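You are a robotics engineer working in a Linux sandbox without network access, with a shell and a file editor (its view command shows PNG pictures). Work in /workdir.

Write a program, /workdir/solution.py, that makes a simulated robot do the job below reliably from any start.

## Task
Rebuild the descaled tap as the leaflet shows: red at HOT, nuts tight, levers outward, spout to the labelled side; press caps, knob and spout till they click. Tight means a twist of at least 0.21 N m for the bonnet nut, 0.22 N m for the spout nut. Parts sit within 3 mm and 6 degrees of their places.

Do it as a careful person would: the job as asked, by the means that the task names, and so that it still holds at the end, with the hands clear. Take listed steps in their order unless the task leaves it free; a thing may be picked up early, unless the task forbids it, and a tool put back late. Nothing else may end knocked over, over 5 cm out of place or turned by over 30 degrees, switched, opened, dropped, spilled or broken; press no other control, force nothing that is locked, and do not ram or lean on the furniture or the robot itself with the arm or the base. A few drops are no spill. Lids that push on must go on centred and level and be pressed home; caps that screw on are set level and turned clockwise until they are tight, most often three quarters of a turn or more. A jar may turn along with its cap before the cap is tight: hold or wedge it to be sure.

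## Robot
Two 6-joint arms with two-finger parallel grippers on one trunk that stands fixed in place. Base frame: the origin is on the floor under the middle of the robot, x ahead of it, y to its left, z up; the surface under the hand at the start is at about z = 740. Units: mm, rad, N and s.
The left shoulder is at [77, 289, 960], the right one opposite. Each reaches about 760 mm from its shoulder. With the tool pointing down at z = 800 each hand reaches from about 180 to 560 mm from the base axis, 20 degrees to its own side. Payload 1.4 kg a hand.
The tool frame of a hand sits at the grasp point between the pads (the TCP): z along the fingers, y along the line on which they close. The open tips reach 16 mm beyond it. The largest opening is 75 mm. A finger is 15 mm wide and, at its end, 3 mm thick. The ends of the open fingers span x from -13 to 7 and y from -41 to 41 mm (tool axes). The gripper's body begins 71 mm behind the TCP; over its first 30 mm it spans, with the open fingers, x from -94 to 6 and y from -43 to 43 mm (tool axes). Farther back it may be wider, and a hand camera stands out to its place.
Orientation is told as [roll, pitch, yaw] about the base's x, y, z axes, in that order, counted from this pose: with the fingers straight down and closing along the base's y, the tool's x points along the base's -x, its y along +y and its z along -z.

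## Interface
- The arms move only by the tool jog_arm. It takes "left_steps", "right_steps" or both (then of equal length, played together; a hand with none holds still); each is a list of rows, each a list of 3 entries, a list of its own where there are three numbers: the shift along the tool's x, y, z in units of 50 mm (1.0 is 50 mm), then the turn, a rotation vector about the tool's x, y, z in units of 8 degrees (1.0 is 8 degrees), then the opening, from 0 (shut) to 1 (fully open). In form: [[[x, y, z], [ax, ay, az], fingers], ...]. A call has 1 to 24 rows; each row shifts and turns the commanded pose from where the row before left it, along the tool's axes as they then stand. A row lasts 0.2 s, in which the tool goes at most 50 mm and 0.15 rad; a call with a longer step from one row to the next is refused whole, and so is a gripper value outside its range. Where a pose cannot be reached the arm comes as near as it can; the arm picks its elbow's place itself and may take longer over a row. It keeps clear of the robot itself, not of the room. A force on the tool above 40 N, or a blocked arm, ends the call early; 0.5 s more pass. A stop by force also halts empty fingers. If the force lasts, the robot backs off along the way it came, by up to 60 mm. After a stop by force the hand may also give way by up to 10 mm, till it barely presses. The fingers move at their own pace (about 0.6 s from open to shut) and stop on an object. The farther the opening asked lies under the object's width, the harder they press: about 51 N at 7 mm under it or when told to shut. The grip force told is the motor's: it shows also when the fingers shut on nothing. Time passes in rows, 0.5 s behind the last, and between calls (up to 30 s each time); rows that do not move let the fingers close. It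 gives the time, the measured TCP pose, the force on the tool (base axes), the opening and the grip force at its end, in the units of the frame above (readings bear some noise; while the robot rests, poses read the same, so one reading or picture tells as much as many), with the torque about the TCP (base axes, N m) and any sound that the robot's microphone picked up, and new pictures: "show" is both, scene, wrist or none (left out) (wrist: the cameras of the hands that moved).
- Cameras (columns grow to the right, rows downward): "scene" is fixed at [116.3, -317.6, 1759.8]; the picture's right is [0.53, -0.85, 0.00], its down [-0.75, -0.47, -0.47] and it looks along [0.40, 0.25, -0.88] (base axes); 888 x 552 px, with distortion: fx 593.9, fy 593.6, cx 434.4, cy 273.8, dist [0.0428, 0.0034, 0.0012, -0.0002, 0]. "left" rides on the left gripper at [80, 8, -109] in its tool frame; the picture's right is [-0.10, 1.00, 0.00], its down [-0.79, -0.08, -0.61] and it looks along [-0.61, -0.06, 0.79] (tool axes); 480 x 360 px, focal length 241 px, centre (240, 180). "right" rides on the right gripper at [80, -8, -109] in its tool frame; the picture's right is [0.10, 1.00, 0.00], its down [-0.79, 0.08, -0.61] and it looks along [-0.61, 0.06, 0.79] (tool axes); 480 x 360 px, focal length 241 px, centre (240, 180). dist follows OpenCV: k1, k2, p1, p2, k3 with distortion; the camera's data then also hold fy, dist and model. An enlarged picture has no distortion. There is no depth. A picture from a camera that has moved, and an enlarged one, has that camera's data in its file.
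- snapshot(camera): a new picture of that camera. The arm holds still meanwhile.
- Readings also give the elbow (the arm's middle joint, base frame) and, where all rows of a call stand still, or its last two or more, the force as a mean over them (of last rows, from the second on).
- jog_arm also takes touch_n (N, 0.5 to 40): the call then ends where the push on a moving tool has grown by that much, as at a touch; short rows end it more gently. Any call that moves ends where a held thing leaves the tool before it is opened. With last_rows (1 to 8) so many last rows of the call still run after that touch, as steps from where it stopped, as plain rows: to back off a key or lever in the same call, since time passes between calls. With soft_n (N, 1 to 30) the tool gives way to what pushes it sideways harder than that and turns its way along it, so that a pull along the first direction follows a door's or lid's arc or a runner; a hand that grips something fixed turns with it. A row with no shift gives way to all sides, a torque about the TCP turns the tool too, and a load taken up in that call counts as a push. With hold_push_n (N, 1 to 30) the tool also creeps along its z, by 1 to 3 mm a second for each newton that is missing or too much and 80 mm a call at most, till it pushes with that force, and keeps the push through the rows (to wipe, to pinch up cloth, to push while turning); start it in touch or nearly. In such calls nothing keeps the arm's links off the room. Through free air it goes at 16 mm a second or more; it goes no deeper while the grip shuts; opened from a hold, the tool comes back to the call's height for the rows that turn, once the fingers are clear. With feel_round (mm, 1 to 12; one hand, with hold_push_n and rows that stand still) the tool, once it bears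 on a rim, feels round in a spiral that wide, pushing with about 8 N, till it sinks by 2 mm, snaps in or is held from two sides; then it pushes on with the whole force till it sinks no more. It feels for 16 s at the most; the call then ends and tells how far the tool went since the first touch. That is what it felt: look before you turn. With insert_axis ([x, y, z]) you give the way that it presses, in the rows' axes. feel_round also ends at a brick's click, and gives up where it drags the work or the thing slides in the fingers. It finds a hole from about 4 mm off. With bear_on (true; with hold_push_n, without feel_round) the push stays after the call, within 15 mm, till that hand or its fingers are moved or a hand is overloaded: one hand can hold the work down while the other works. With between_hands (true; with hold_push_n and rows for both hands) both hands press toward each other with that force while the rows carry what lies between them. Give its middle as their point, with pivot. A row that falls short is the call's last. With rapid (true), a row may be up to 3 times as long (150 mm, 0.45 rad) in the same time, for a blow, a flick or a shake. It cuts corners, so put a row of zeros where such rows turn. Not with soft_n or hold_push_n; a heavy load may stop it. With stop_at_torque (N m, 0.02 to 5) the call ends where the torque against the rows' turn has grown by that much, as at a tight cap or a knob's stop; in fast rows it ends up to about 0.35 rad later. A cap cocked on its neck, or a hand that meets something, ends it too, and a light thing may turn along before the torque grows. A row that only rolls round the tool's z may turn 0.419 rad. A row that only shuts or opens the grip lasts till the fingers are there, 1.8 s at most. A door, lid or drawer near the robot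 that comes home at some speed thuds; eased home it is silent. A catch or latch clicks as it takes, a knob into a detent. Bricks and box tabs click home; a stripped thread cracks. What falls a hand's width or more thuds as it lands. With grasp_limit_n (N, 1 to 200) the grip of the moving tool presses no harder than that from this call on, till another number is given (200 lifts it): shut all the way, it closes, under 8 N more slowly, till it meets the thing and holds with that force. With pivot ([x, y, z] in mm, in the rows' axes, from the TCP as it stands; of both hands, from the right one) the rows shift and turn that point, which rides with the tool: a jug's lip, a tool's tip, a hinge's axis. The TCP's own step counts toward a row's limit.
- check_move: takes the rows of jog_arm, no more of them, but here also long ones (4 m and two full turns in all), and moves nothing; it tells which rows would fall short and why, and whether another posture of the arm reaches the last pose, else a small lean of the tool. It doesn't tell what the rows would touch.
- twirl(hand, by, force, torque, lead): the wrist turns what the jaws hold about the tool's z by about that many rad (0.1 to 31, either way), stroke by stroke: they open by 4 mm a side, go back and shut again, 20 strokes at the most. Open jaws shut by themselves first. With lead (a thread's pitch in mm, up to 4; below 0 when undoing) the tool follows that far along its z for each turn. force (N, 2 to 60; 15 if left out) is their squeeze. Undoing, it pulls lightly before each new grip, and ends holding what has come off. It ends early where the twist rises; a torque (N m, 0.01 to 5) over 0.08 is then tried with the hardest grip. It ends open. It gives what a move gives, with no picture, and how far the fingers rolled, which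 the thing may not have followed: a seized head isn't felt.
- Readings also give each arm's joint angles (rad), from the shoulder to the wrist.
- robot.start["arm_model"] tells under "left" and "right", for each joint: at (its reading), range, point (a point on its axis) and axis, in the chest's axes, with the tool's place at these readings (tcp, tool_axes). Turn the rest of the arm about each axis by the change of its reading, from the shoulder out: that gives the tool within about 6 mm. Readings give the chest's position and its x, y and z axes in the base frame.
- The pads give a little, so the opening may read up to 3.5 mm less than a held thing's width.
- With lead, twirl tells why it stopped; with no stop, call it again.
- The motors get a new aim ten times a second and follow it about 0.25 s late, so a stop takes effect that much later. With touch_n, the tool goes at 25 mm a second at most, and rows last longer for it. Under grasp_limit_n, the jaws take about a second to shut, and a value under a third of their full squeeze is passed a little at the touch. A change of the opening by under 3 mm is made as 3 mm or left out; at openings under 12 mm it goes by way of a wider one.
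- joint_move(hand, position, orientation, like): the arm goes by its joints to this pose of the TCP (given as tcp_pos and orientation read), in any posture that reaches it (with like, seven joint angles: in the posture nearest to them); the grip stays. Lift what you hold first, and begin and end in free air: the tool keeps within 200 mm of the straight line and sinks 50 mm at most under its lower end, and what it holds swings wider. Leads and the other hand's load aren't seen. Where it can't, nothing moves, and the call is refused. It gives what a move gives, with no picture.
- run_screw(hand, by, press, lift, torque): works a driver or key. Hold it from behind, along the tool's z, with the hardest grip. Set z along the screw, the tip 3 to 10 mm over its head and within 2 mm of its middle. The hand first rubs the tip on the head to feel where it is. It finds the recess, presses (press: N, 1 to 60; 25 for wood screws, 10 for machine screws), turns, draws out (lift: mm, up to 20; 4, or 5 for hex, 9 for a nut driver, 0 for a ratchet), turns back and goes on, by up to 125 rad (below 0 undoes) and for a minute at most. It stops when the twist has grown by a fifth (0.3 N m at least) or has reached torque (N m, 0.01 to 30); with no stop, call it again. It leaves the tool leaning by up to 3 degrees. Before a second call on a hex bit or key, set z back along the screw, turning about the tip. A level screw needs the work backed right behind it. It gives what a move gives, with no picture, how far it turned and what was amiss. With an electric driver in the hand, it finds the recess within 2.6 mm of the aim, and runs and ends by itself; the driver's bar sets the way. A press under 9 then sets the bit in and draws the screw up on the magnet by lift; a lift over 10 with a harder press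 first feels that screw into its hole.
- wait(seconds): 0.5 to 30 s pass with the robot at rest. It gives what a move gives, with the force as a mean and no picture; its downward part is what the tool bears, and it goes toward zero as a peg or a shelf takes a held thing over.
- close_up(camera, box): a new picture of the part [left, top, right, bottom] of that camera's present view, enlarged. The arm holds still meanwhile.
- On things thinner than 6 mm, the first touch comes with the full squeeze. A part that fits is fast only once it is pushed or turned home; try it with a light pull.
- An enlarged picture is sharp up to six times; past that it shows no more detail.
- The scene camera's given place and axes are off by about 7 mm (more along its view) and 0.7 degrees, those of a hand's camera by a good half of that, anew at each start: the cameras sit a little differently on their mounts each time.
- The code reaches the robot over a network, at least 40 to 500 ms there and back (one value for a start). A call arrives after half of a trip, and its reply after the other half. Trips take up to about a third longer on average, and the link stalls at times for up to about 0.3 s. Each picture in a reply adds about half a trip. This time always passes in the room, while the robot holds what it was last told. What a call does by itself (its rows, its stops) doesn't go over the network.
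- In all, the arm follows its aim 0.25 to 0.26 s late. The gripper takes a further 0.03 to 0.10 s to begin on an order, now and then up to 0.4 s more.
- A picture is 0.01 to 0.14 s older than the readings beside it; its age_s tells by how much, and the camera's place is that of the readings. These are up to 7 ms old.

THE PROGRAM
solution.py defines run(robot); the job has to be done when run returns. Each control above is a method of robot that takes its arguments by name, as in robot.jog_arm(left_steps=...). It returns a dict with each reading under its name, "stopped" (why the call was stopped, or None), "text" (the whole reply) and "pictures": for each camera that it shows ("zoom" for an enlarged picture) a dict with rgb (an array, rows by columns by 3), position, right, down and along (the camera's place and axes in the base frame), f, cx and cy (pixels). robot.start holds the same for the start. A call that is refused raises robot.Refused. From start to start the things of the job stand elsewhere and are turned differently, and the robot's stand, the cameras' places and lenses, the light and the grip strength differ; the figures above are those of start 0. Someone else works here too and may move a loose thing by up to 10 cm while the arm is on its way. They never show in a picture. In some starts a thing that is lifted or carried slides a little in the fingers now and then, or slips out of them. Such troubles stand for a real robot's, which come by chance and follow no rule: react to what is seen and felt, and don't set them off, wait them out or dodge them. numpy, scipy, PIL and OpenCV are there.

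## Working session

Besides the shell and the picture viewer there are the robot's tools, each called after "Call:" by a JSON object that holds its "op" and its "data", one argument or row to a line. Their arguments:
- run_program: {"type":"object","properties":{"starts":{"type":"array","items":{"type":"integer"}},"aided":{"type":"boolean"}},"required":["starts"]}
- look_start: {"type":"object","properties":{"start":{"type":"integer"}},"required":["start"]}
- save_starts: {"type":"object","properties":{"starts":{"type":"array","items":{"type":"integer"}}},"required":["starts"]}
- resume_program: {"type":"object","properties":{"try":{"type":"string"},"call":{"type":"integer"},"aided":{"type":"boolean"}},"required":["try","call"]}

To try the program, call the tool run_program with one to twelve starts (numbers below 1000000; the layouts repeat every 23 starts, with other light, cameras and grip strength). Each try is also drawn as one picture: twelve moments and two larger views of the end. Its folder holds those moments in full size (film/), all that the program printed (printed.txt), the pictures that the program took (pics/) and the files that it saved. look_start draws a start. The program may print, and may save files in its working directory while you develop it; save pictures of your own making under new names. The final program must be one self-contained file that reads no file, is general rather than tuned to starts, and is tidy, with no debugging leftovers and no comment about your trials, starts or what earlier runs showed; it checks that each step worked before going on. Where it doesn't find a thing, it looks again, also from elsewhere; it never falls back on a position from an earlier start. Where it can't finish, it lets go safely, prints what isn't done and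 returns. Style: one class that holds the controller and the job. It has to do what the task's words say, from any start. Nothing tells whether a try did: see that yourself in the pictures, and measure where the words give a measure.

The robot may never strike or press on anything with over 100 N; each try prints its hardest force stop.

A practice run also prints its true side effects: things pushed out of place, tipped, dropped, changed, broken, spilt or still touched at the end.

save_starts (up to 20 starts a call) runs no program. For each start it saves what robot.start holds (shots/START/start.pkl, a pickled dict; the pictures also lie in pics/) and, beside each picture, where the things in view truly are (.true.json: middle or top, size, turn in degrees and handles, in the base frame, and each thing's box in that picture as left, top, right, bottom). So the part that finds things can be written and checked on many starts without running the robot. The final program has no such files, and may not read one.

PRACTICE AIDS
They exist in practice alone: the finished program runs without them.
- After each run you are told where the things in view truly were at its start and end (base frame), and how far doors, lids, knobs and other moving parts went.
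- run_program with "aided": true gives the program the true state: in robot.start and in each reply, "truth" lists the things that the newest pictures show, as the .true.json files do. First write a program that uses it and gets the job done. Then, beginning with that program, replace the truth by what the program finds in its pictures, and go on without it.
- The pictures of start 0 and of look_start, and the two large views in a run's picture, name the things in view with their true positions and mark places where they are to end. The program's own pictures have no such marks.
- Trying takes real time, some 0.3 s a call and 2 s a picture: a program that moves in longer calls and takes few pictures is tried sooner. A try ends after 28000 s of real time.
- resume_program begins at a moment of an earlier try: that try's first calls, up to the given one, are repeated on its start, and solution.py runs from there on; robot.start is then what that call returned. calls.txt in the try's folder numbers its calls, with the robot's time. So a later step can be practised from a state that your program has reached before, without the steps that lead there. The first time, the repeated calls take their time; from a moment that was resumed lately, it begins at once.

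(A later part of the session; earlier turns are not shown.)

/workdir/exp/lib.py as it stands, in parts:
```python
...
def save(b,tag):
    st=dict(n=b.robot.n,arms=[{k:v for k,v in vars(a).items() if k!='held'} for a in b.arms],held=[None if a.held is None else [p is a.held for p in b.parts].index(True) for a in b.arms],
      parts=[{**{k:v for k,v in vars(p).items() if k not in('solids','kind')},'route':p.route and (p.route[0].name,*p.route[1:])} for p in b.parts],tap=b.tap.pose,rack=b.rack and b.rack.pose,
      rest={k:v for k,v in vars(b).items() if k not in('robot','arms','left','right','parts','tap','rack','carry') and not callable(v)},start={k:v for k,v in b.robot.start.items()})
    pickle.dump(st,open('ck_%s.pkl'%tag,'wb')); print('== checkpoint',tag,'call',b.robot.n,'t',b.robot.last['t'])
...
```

View /workdir/m1.png

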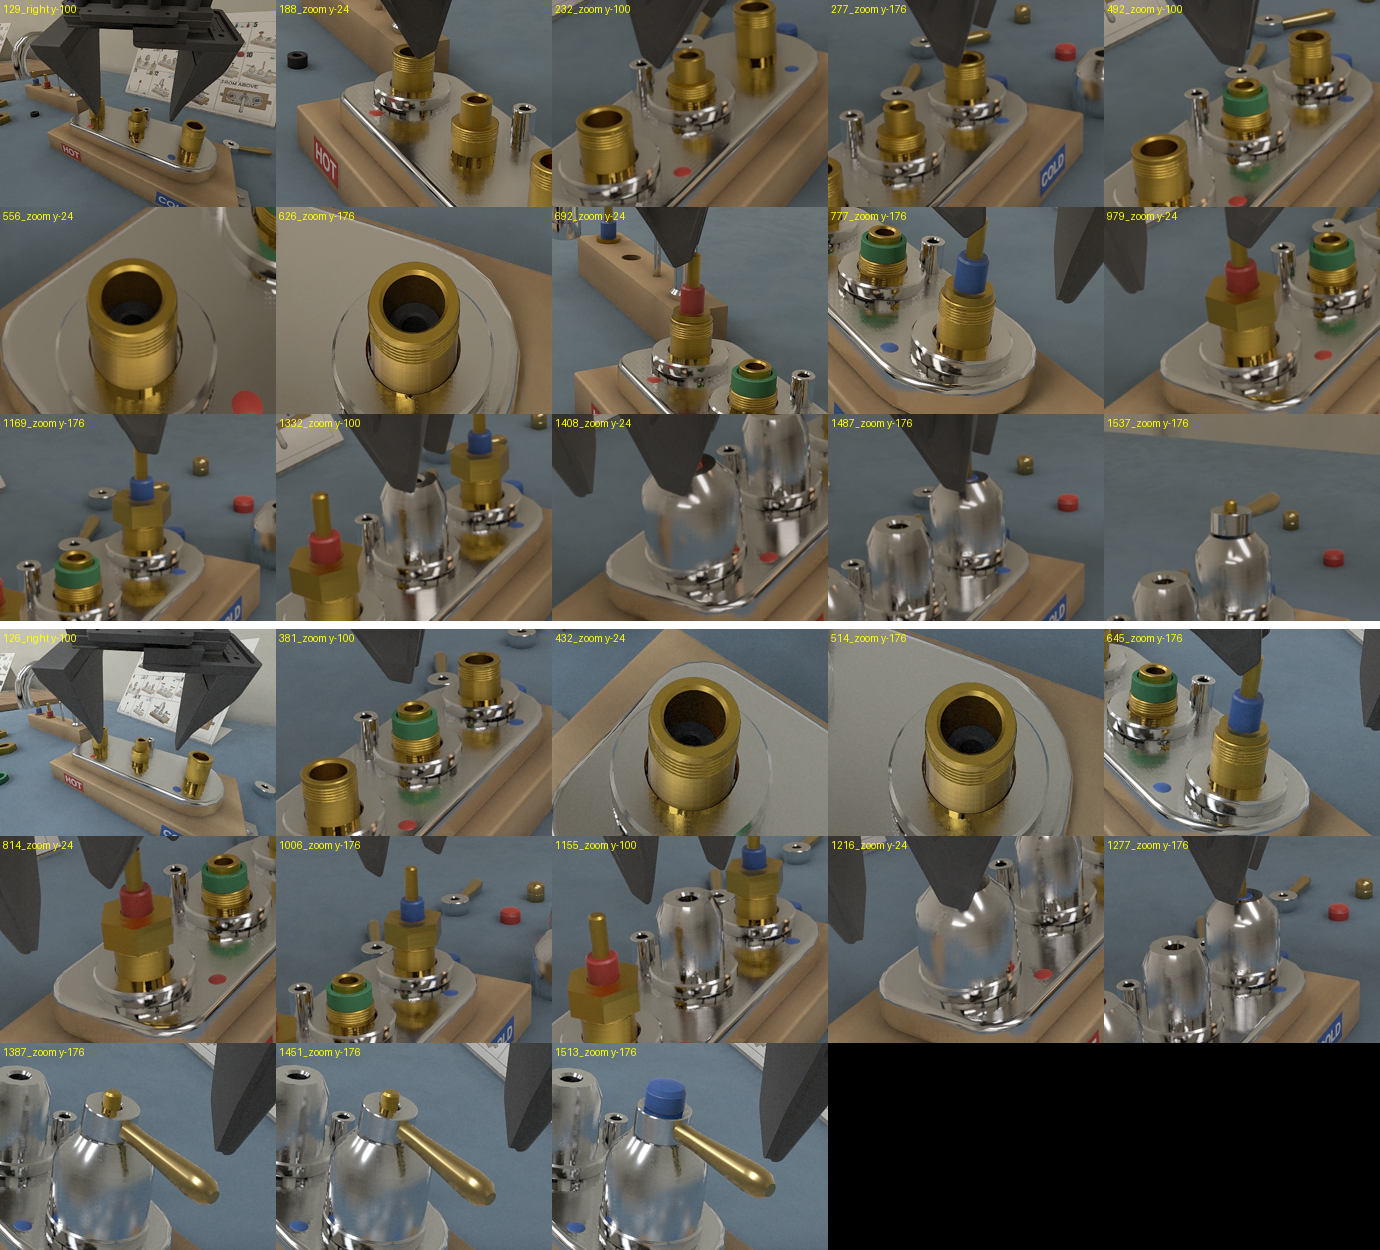

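View /workdir/m2.png

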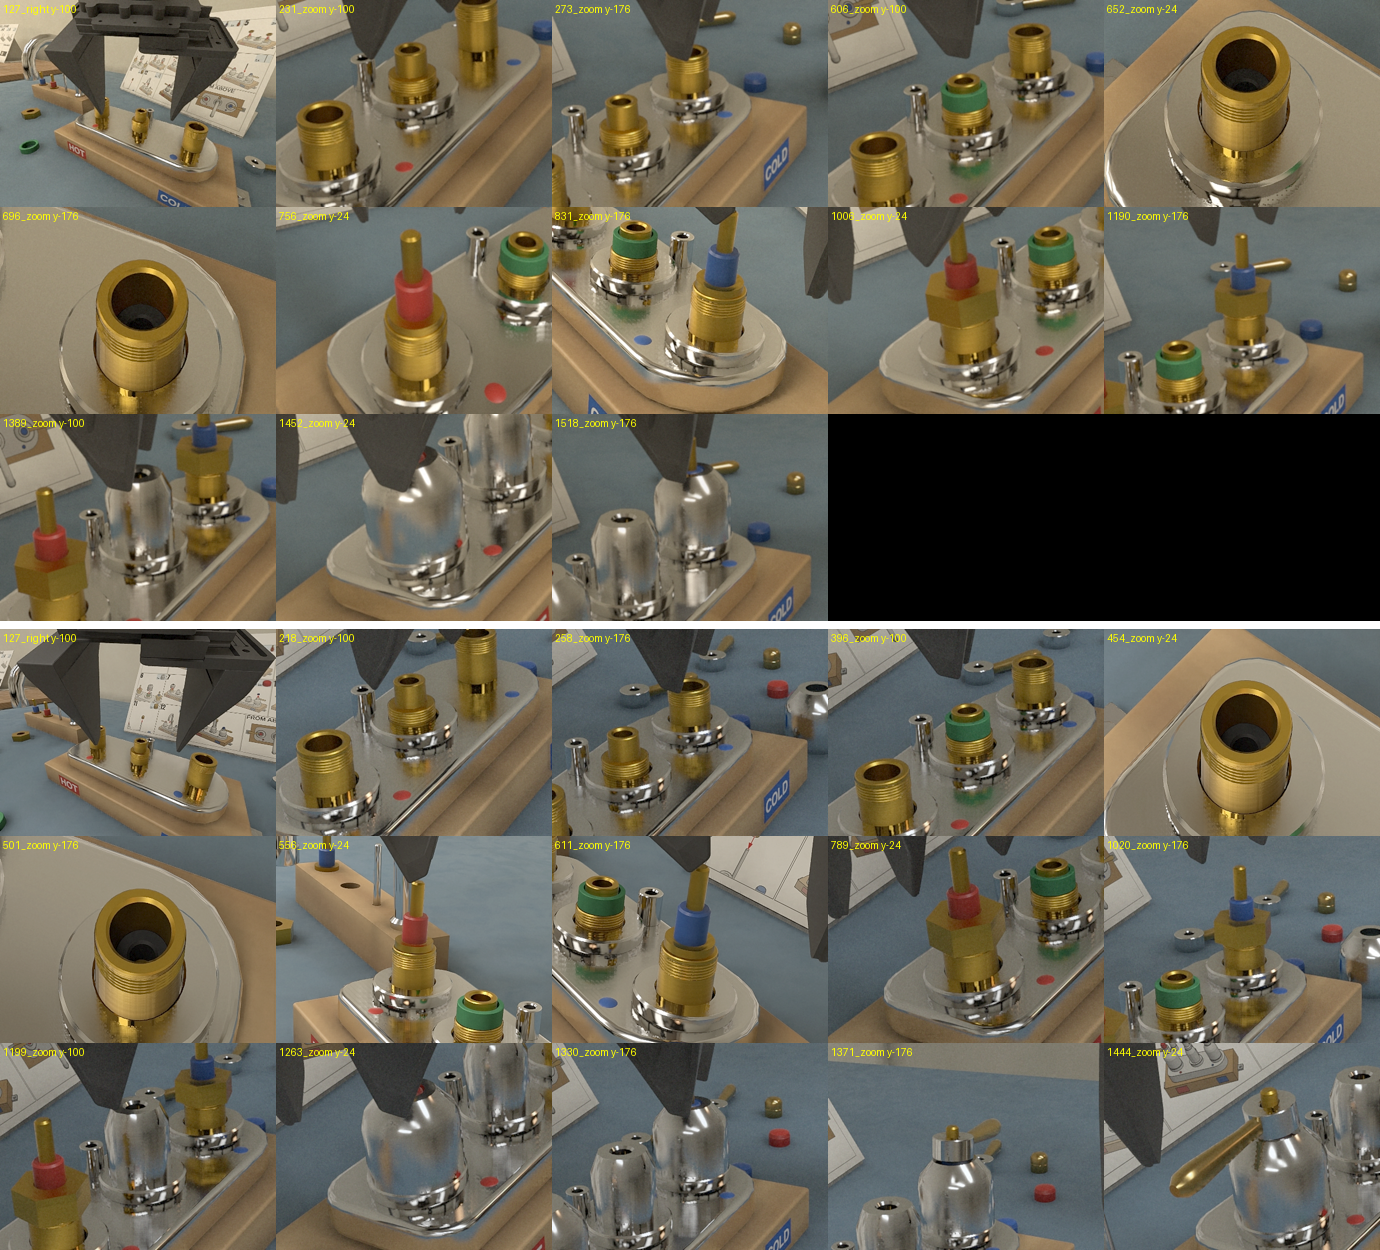

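View /workdir/m3.png

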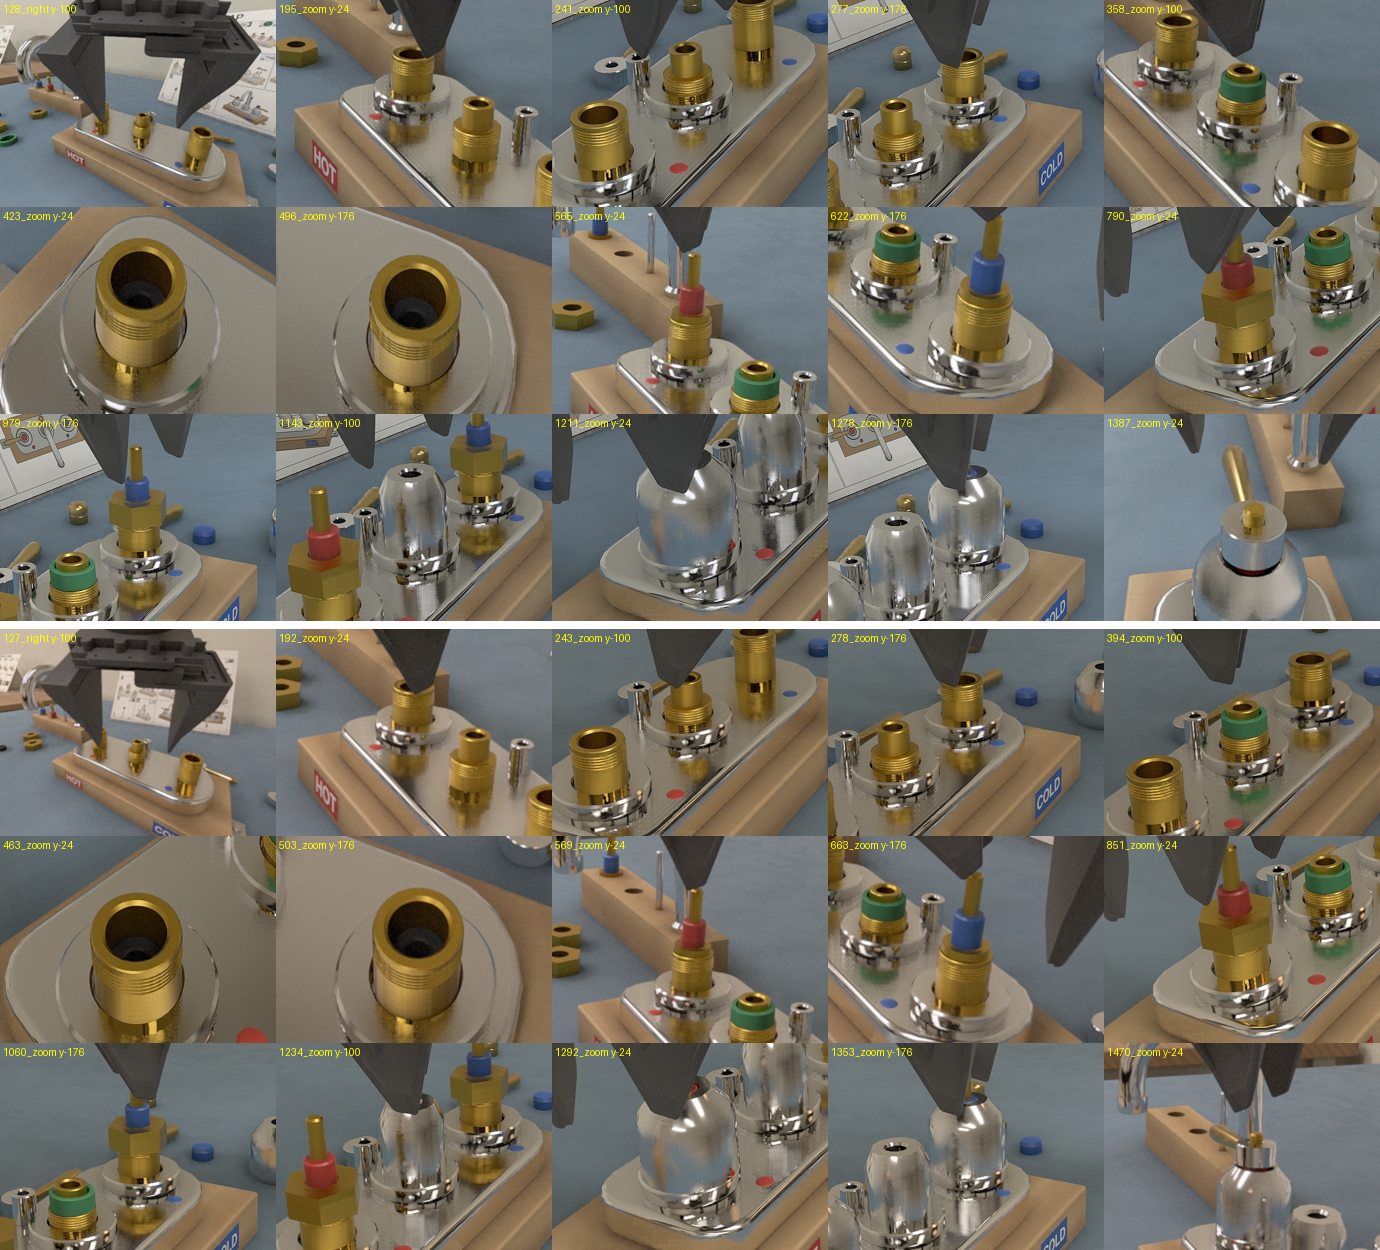

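Call:
{"op": "run_program", "data": {
  "starts": [20,21,22,36,1000,2029]
}}

```text
start 20: the program ran to its end; ended at 3456 s after 2055 calls; force stops 0; side effects: none; picture: runs/071_start20/film.png
truly, at the start (base frame, mm): trim ring middle [385.0, -252.0, 744.0], turned -65.0 degrees; trim ring middle [472.0, -412.0, 744.0], turned -125.0 degrees; trim ring middle [376.0, -358.0, 744.0], turned -67.0 degrees; seat washer middle [446.0, 104.0, 745.0], turned -70.0 degrees; red cartridge middle [585.0, 220.0, 791.0], turned -90.0 degrees; valve bell middle [467.0, -306.0, 761.0], turned -91.0 degrees; tap lever middle [689.0, -191.0, 746.0], turned -66.0 degrees; seat washer middle [347.0, 147.0, 745.0], turned -86.0 degrees; blue cartridge middle [585.0, 275.0, 791.0], turned -90.0 degrees; valve bell middle [597.0, -428.0, 761.0], turned -114.0 degrees; tap lever middle [605.0, -336.0, 746.0], turned -96.0 degrees; spout seal middle [395.0, 98.0, 745.0], turned -54.0 degrees; lift rod middle [585.0, 165.0, 785.0], turned -90.0 degrees; bonnet nut middle [458.0, 185.0, 747.0], turned -98.0 degrees; red index cap middle [533.0, -349.0, 746.0], turned -83.0 degrees; bonnet nut middle [517.0, 253.0, 747.0], turned -85.0 degrees
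truly, at the end (base frame, mm): trim ring middle [519.0, -101.0, 794.0], turned -35.0 degrees; trim ring middle [519.0, -176.0, 794.0], turned -98.0 degrees; trim ring middle [519.0, -24.0, 794.0], turned -29.0 degrees; seat washer middle [520.0, -176.0, 801.0], turned -97.0 degrees; valve bell middle [520.0, -24.0, 819.0], turned -62.0 degrees; tap lever middle [520.0, 3.0, 846.0], turned 90.0 degrees; valve bell middle [519.0, -176.0, 819.0], turned -84.0 degrees; tap lever middle [519.0, -202.0, 846.0], turned -92.0 degrees; lift rod middle [553.0, -100.0, 835.0], turned -85.0 degrees; red index cap middle [520.0, -24.0, 860.0], turned -48.0 degrees; blue index cap middle [520.0, -176.0, 860.0], turned -57.0 degrees; spout nut middle [520.0, -100.0, 818.0], turned -33.0 degrees; swan neck spout middle [473.0, -100.0, 894.0], turned -90.0 degrees; rod knob middle [553.0, -100.0, 882.0], turned -45.0 degrees
seal: it does not go home
cap: it is not where it was
The tap is rebuilt.

start 21: the program ran to its end; ended at 3249 s after 1774 calls; force stops 0; side effects: none; picture: runs/071_start21/film.png
truly, at the start (base frame, mm): trim ring middle [399.0, -154.0, 744.0], turned -66.0 degrees; trim ring middle [383.0, -274.0, 744.0], turned -100.0 degrees; trim ring middle [529.0, -472.0, 744.0], turned -83.0 degrees; seat washer middle [397.0, 142.0, 745.0], turned -109.0 degrees; red cartridge middle [585.0, 220.0, 791.0], turned -90.0 degrees; valve bell middle [477.0, -294.0, 761.0], turned -79.0 degrees; tap lever middle [630.0, -239.0, 746.0], turned -70.0 degrees; seat washer middle [386.0, 179.0, 745.0], turned -124.0 degrees; blue cartridge middle [585.0, 275.0, 791.0], turned -90.0 degrees; valve bell middle [457.0, -428.0, 761.0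], turned -81.0 degrees; tap lever middle [590.0, -386.0, 746.0], turned -112.0 degrees; spout seal middle [401.0, 95.0, 745.0], turned -51.0 degrees; lift rod middle [585.0, 165.0, 785.0], turned -90.0 degrees; bonnet nut middle [515.0, 182.0, 747.0], turned -93.0 degrees; red index cap middle [500.0, -361.0, 746.0], turned -62.0 degrees; bonnet nut middle [513.0, 296.0, 747.0], turned -119.0 degrees
truly, at the end (base frame, mm): trim ring middle [520.0, -23.0, 794.0], turned -19.0 degrees; trim ring middle [520.0, -100.0, 794.0], turned -110.0 degrees; trim ring middle [520.0, -176.0, 794.0], turned -49.0 degrees; valve bell middle [519.0, -175.0, 819.0], turned -65.0 degrees; tap lever middle [520.0, 3.0, 846.0], turned 90.0 degrees; valve bell middle [519.0, -24.0, 819.0], turned -34.0 degrees; tap lever middle [520.0, -201.0, 846.0], turned -90.0 degrees; lift rod middle [553.0, -100.0, 835.0], turned -101.0 degrees; red index cap middle [520.0, -23.0, 860.0], turned -21.0 degrees; blue index cap middle [520.0, -175.0, 860.0], turned -60.0 degrees; spout nut middle [520.0, -100.0, 818.0], turned -30.0 degrees; swan neck spout middle [473.0, -101.0, 894.0], turned -89.0 degrees; rod knob middle [553.0, -100.0, 882.0], turned -32.0 degrees
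washer: the arm stopped: stopped in row 16 (right hand): the held thing left the tool; the commanded pose is now the measured one
washer: the arm stopped: stopped in row 1 (right hand): the held thing left the tool; the commanded pose is now the measured one
bonnet nut: it is not where it was
The tap is rebuilt.

start 22: the program ran to its end; ended at 3789 s after 1977 calls; force stops 0; side effects: none; picture: runs/071_start22/film.png
truly, at the start (base frame, mm): trim ring middle [393.0, -142.0, 744.0], turned -64.0 degrees; trim ring middle [414.0, -235.0, 744.0], turned -69.0 degrees; trim ring middle [421.0, -475.0, 744.0], turned -92.0 degrees; seat washer middle [442.0, 47.0, 745.0], turned -62.0 degrees; red cartridge middle [585.0, 220.0, 791.0], turned -90.0 degrees; valve bell middle [595.0, -351.0, 761.0], turned -95.0 degrees; tap lever middle [662.0, -274.0, 746.0], turned -112.0 degrees; seat washer middle [478.0, 262.0, 745.0], turned -121.0 degrees; blue cartridge middle [585.0, 275.0, 791.0], turned -90.0 degrees; valve bell middle [478.0, -384.0, 761.0], turned -70.0 degrees; tap lever middle [665.0, -370.0, 746.0], turned -117.0 degrees; spout seal middle [358.0, -2.0, 745.0], turned -61.0 degrees; lift rod middle [585.0, 165.0, 785.0], turned -90.0 degrees; bonnet nut middle [482.0, 160.0, 747.0], turned -110.0 degrees; red index cap middle [550.0, -404.0, 746.0], turned -102.0 degrees; bonnet nut middle [364.0, 257.0, 747.0], turned -86.0 degrees
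truly, at the end (base frame, mm): trim ring middle [519.0, -24.0, 794.0], turned -34.0 degrees; trim ring middle [520.0, -99.0, 794.0], turned -40.0 degrees; trim ring middle [520.0, -176.0, 794.0], turned -53.0 degrees; seat washer middle [521.0, -24.0, 801.0], turned -65.0 degrees; valve bell middle [519.0, -176.0, 819.0], turned -78.0 degrees; tap lever middle [520.0, -202.0, 846.0], turned -89.0 degrees; valve bell middle [520.0, -24.0, 819.0], turned -25.0 degrees; tap lever middle [519.0, 3.0, 846.0], turned 91.0 degrees; spout seal middle [520.0, -100.0, 811.0], turned -77.0 degrees; lift rod middle [553.0, -100.0, 835.0], turned -89.0 degrees; red index cap middle [520.0, -23.0, 860.0], turned -57.0 degrees; blue index cap middle [520.0, -176.0, 860.0], turned -8.0 degrees; spout nut middle [520.0, -100.0, 818.0], turned -30.0 degrees; swan neck spout middle [473.0, -100.0, 894.0], turned -90.0 degrees; rod knob middle [553.0, -100.0, 882.0], turned -81.0 degrees
washer: the arm stopped: stopped in row 4 (left hand): the held thing left the tool; the commanded pose is now the measured one
lever: it is not where it was
cap: it is not where it was
The tap is rebuilt.

start 36: the program ran to its end; ended at 3257 s after 1751 calls; force stops 0; side effects: none; picture: runs/071_start36/film.png
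truly, at the start (base frame, mm): trim ring middle [368.0, -276.0, 744.0], turned -93.0 degrees; trim ring middle [382.0, -343.0, 744.0], turned -91.0 degrees; trim ring middle [373.0, -430.0, 744.0], turned -86.0 degrees; seat washer middle [416.0, 29.0, 745.0], turned -69.0 degrees; red cartridge middle [585.0, 220.0, 791.0], turned -90.0 degrees; valve bell middle [464.0, -325.0, 761.0], turned -96.0 degrees; tap lever middle [641.0, -289.0, 746.0], turned -63.0 degrees; seat washer middle [435.0, 231.0, 745.0], turned -67.0 degrees; blue cartridge middle [585.0, 275.0, 791.0], turned -90.0 degrees; valve bell middle [460.0, -399.0, 761.0], turned -94.0 degrees; tap lever middle [608.0, -413.0, 746.0], turned -94.0 degrees; spout seal middle [366.0, 39.0, 745.0], turned -115.0 degrees; lift rod middle [585.0, 165.0, 785.0], turned -90.0 degrees; bonnet nut middle [505.0, 178.0, 747.0], turned -94.0 degrees; red index cap middle [578.0, -322.0, 746.0], turned -76.0 degrees; bonnet nut middle [464.0, 287.0, 747.0], turned -89.0 degrees
truly, at the end (base frame, mm): trim ring middle [519.0, -177.0, 794.0], turned -82.0 degrees; trim ring middle [519.0, -100.0, 794.0], turned -75.0 degrees; trim ring middle [520.0, -24.0, 794.0], turned -33.0 degrees; seat washer middle [521.0, -24.0, 801.0], turned -82.0 degrees; valve bell middle [519.0, -176.0, 819.0], turned -74.0 degrees; tap lever middle [519.0, 2.0, 846.0], turned 92.0 degrees; valve bell middle [519.0, -24.0, 819.0], turned -49.0 degrees; tap lever middle [520.0, -202.0, 846.0], turned -90.0 degrees; lift rod middle [553.0, -100.0, 835.0], turned -85.0 degrees; red index cap middle [520.0, -24.0, 860.0], turned -44.0 degrees; blue index cap middle [520.0, -176.0, 860.0], turned -70.0 degrees; spout nut middle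 [520.0, -100.0, 818.0], turned 1.0 degrees; swan neck spout middle [473.0, -100.0, 894.0], turned -90.0 degrees; rod knob middle [553.0, -100.0, 882.0], turned -20.0 degrees
The tap is rebuilt.

start 1000: the program ran to its end; ended at 3698 s after 1850 calls; force stops 0; side effects: none; picture: runs/071_start1000/film.png
truly, at the start (base frame, mm): trim ring middle [439.0, -279.0, 744.0], turned -92.0 degrees; trim ring middle [405.0, -359.0, 744.0], turned -84.0 degrees; trim ring middle [382.0, -438.0, 744.0], turned -98.0 degrees; seat washer middle [372.0, 21.0, 745.0], turned -84.0 degrees; red cartridge middle [585.0, 220.0, 791.0], turned -90.0 degrees; valve bell middle [407.0, -206.0, 761.0], turned -93.0 degrees; tap lever middle [631.0, -253.0, 746.0], turned -112.0 degrees; seat washer middle [350.0, 102.0, 745.0], turned -100.0 degrees; blue cartridge middle [585.0, 275.0, 791.0], turned -90.0 degrees; valve bell middle [471.0, -435.0, 761.0], turned -103.0 degrees; tap lever middle [635.0, -431.0, 746.0], turned -119.0 degrees; spout seal middle [446.0, 162.0, 745.0], turned -86.0 degrees; lift rod middle [585.0, 165.0, 785.0], turned -90.0 degrees; bonnet nut middle [497.0, 172.0, 747.0], turned -93.0 degrees; red index cap middle [477.0, -375.0, 746.0], turned -88.0 degrees; bonnet nut middle [441.0, 250.0, 747.0], turned -124.0 degrees
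truly, at the end (base frame, mm): trim ring middle [520.0, -176.0, 794.0], turned -82.0 degrees; trim ring middle [521.0, -100.0, 794.0], turned -52.0 degrees; trim ring middle [520.0, -24.0, 794.0], turned -46.0 degrees; valve bell middle [519.0, -24.0, 819.0], turned -76.0 degrees; tap lever middle [519.0, -202.0, 846.0], turned -91.0 degrees; valve bell middle [519.0, -176.0, 819.0], turned -70.0 degrees; tap lever middle [519.0, 2.0, 846.0], turned 91.0 degrees; lift rod middle [553.0, -100.0, 835.0], turned -86.0 degrees; red index cap middle [520.0, -24.0, 860.0], turned -47.0 degrees; blue index cap middle [520.0, -176.0, 860.0], turned -141.0 degrees; spout nut middle [520.0, -100.0, 818.0], turned -3.0 degrees; swan neck spout middle [473.0, -100.0, 894.0], turned -90.0 degrees; rod knob middle [553.0, -100.0, 882.0], turned -68.0 degrees
seal: it does not go home
bonnet nut: it is not where it was
The tap is rebuilt.

start 2029: the program ran to its end; ended at 3166 s after 1703 calls; force stops 0; side effects: none; picture: runs/071_start2029/film.png
truly, at the start (base frame, mm): trim ring middle [374.0, -210.0, 744.0], turned -93.0 degrees; trim ring middle [388.0, -364.0, 744.0], turned -84.0 degrees; trim ring middle [405.0, -453.0, 744.0], turned -75.0 degrees; seat washer middle [420.0, 91.0, 745.0], turned -67.0 degrees; red cartridge middle [585.0, 220.0, 791.0], turned -90.0 degrees; valve bell middle [471.0, -296.0, 761.0], turned -105.0 degrees; tap lever middle [610.0, -320.0, 746.0], turned -115.0 degrees; seat washer middle [389.0, 213.0, 745.0], turned -73.0 degrees; blue cartridge middle [585.0, 275.0, 791.0], turned -90.0 degrees; valve bell middle [483.0, -419.0, 761.0], turned -103.0 degrees; tap lever middle [596.0, -455.0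, 746.0], turned -119.0 degrees; spout seal middle [356.0, 32.0, 745.0], turned -78.0 degrees; lift rod middle [585.0, 165.0, 785.0], turned -90.0 degrees; bonnet nut middle [502.0, 175.0, 747.0], turned -80.0 degrees; red index cap middle [599.0, -241.0, 746.0], turned -62.0 degrees; bonnet nut middle [387.0, 261.0, 747.0], turned -94.0 degrees
truly, at the end (base frame, mm): trim ring middle [521.0, -25.0, 794.0], turned -55.0 degrees; trim ring middle [520.0, -100.0, 794.0], turned -82.0 degrees; trim ring middle [520.0, -176.0, 794.0], turned -36.0 degrees; seat washer middle [520.0, -25.0, 801.0], turned -72.0 degrees; valve bell middle [520.0, -24.0, 819.0], turned -71.0 degrees; tap lever middle [519.0, -202.0, 846.0], turned -91.0 degrees; valve bell middle [519.0, -176.0, 819.0], turned -68.0 degrees; tap lever middle [520.0, 2.0, 846.0], turned 90.0 degrees; lift rod middle [553.0, -100.0, 835.0], turned -101.0 degrees; red index cap middle [520.0, -24.0, 860.0], turned -80.0 degrees; blue index cap middle [520.0, -176.0, 860.0], turned -52.0 degrees; spout nut middle [520.0, -100.0, 818.0], turned -39.0 degrees; swan neck spout middle [473.0, -99.0, 894.0], turned -92.0 degrees; rod knob middle [553.0, -100.0, 882.0], turned -39.0 degrees
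bonnet nut: it is not where it was
The tap is rebuilt.
```

```bash
cd /workdir && for s in 20 21 22 36 1000 2029; do python3 dev/seats.py 071_start$s 15; done && python3 - <<'E'
from PIL import Image
for name,ss in (('m1',(20,21)),('m2',(22,36)),('m3',(1000,2029))):
    ims=[Image.open(f'm_{s}.png') for s in ss]
    M=Image.new('RGB',(ims[0].width,sum(i.height for i in ims)+8),'white'); y=0
    for i in ims: M.paste(i,(0,y)); y+=i.height+8
    M.save(name+'.png')
E
for r in runs/070_* runs/071_*; do cmp solution.py $r/solution.py && echo -n "same "; done
```

```text
15
14
14
15
15
14
same same same same same same same same same same same same 
```

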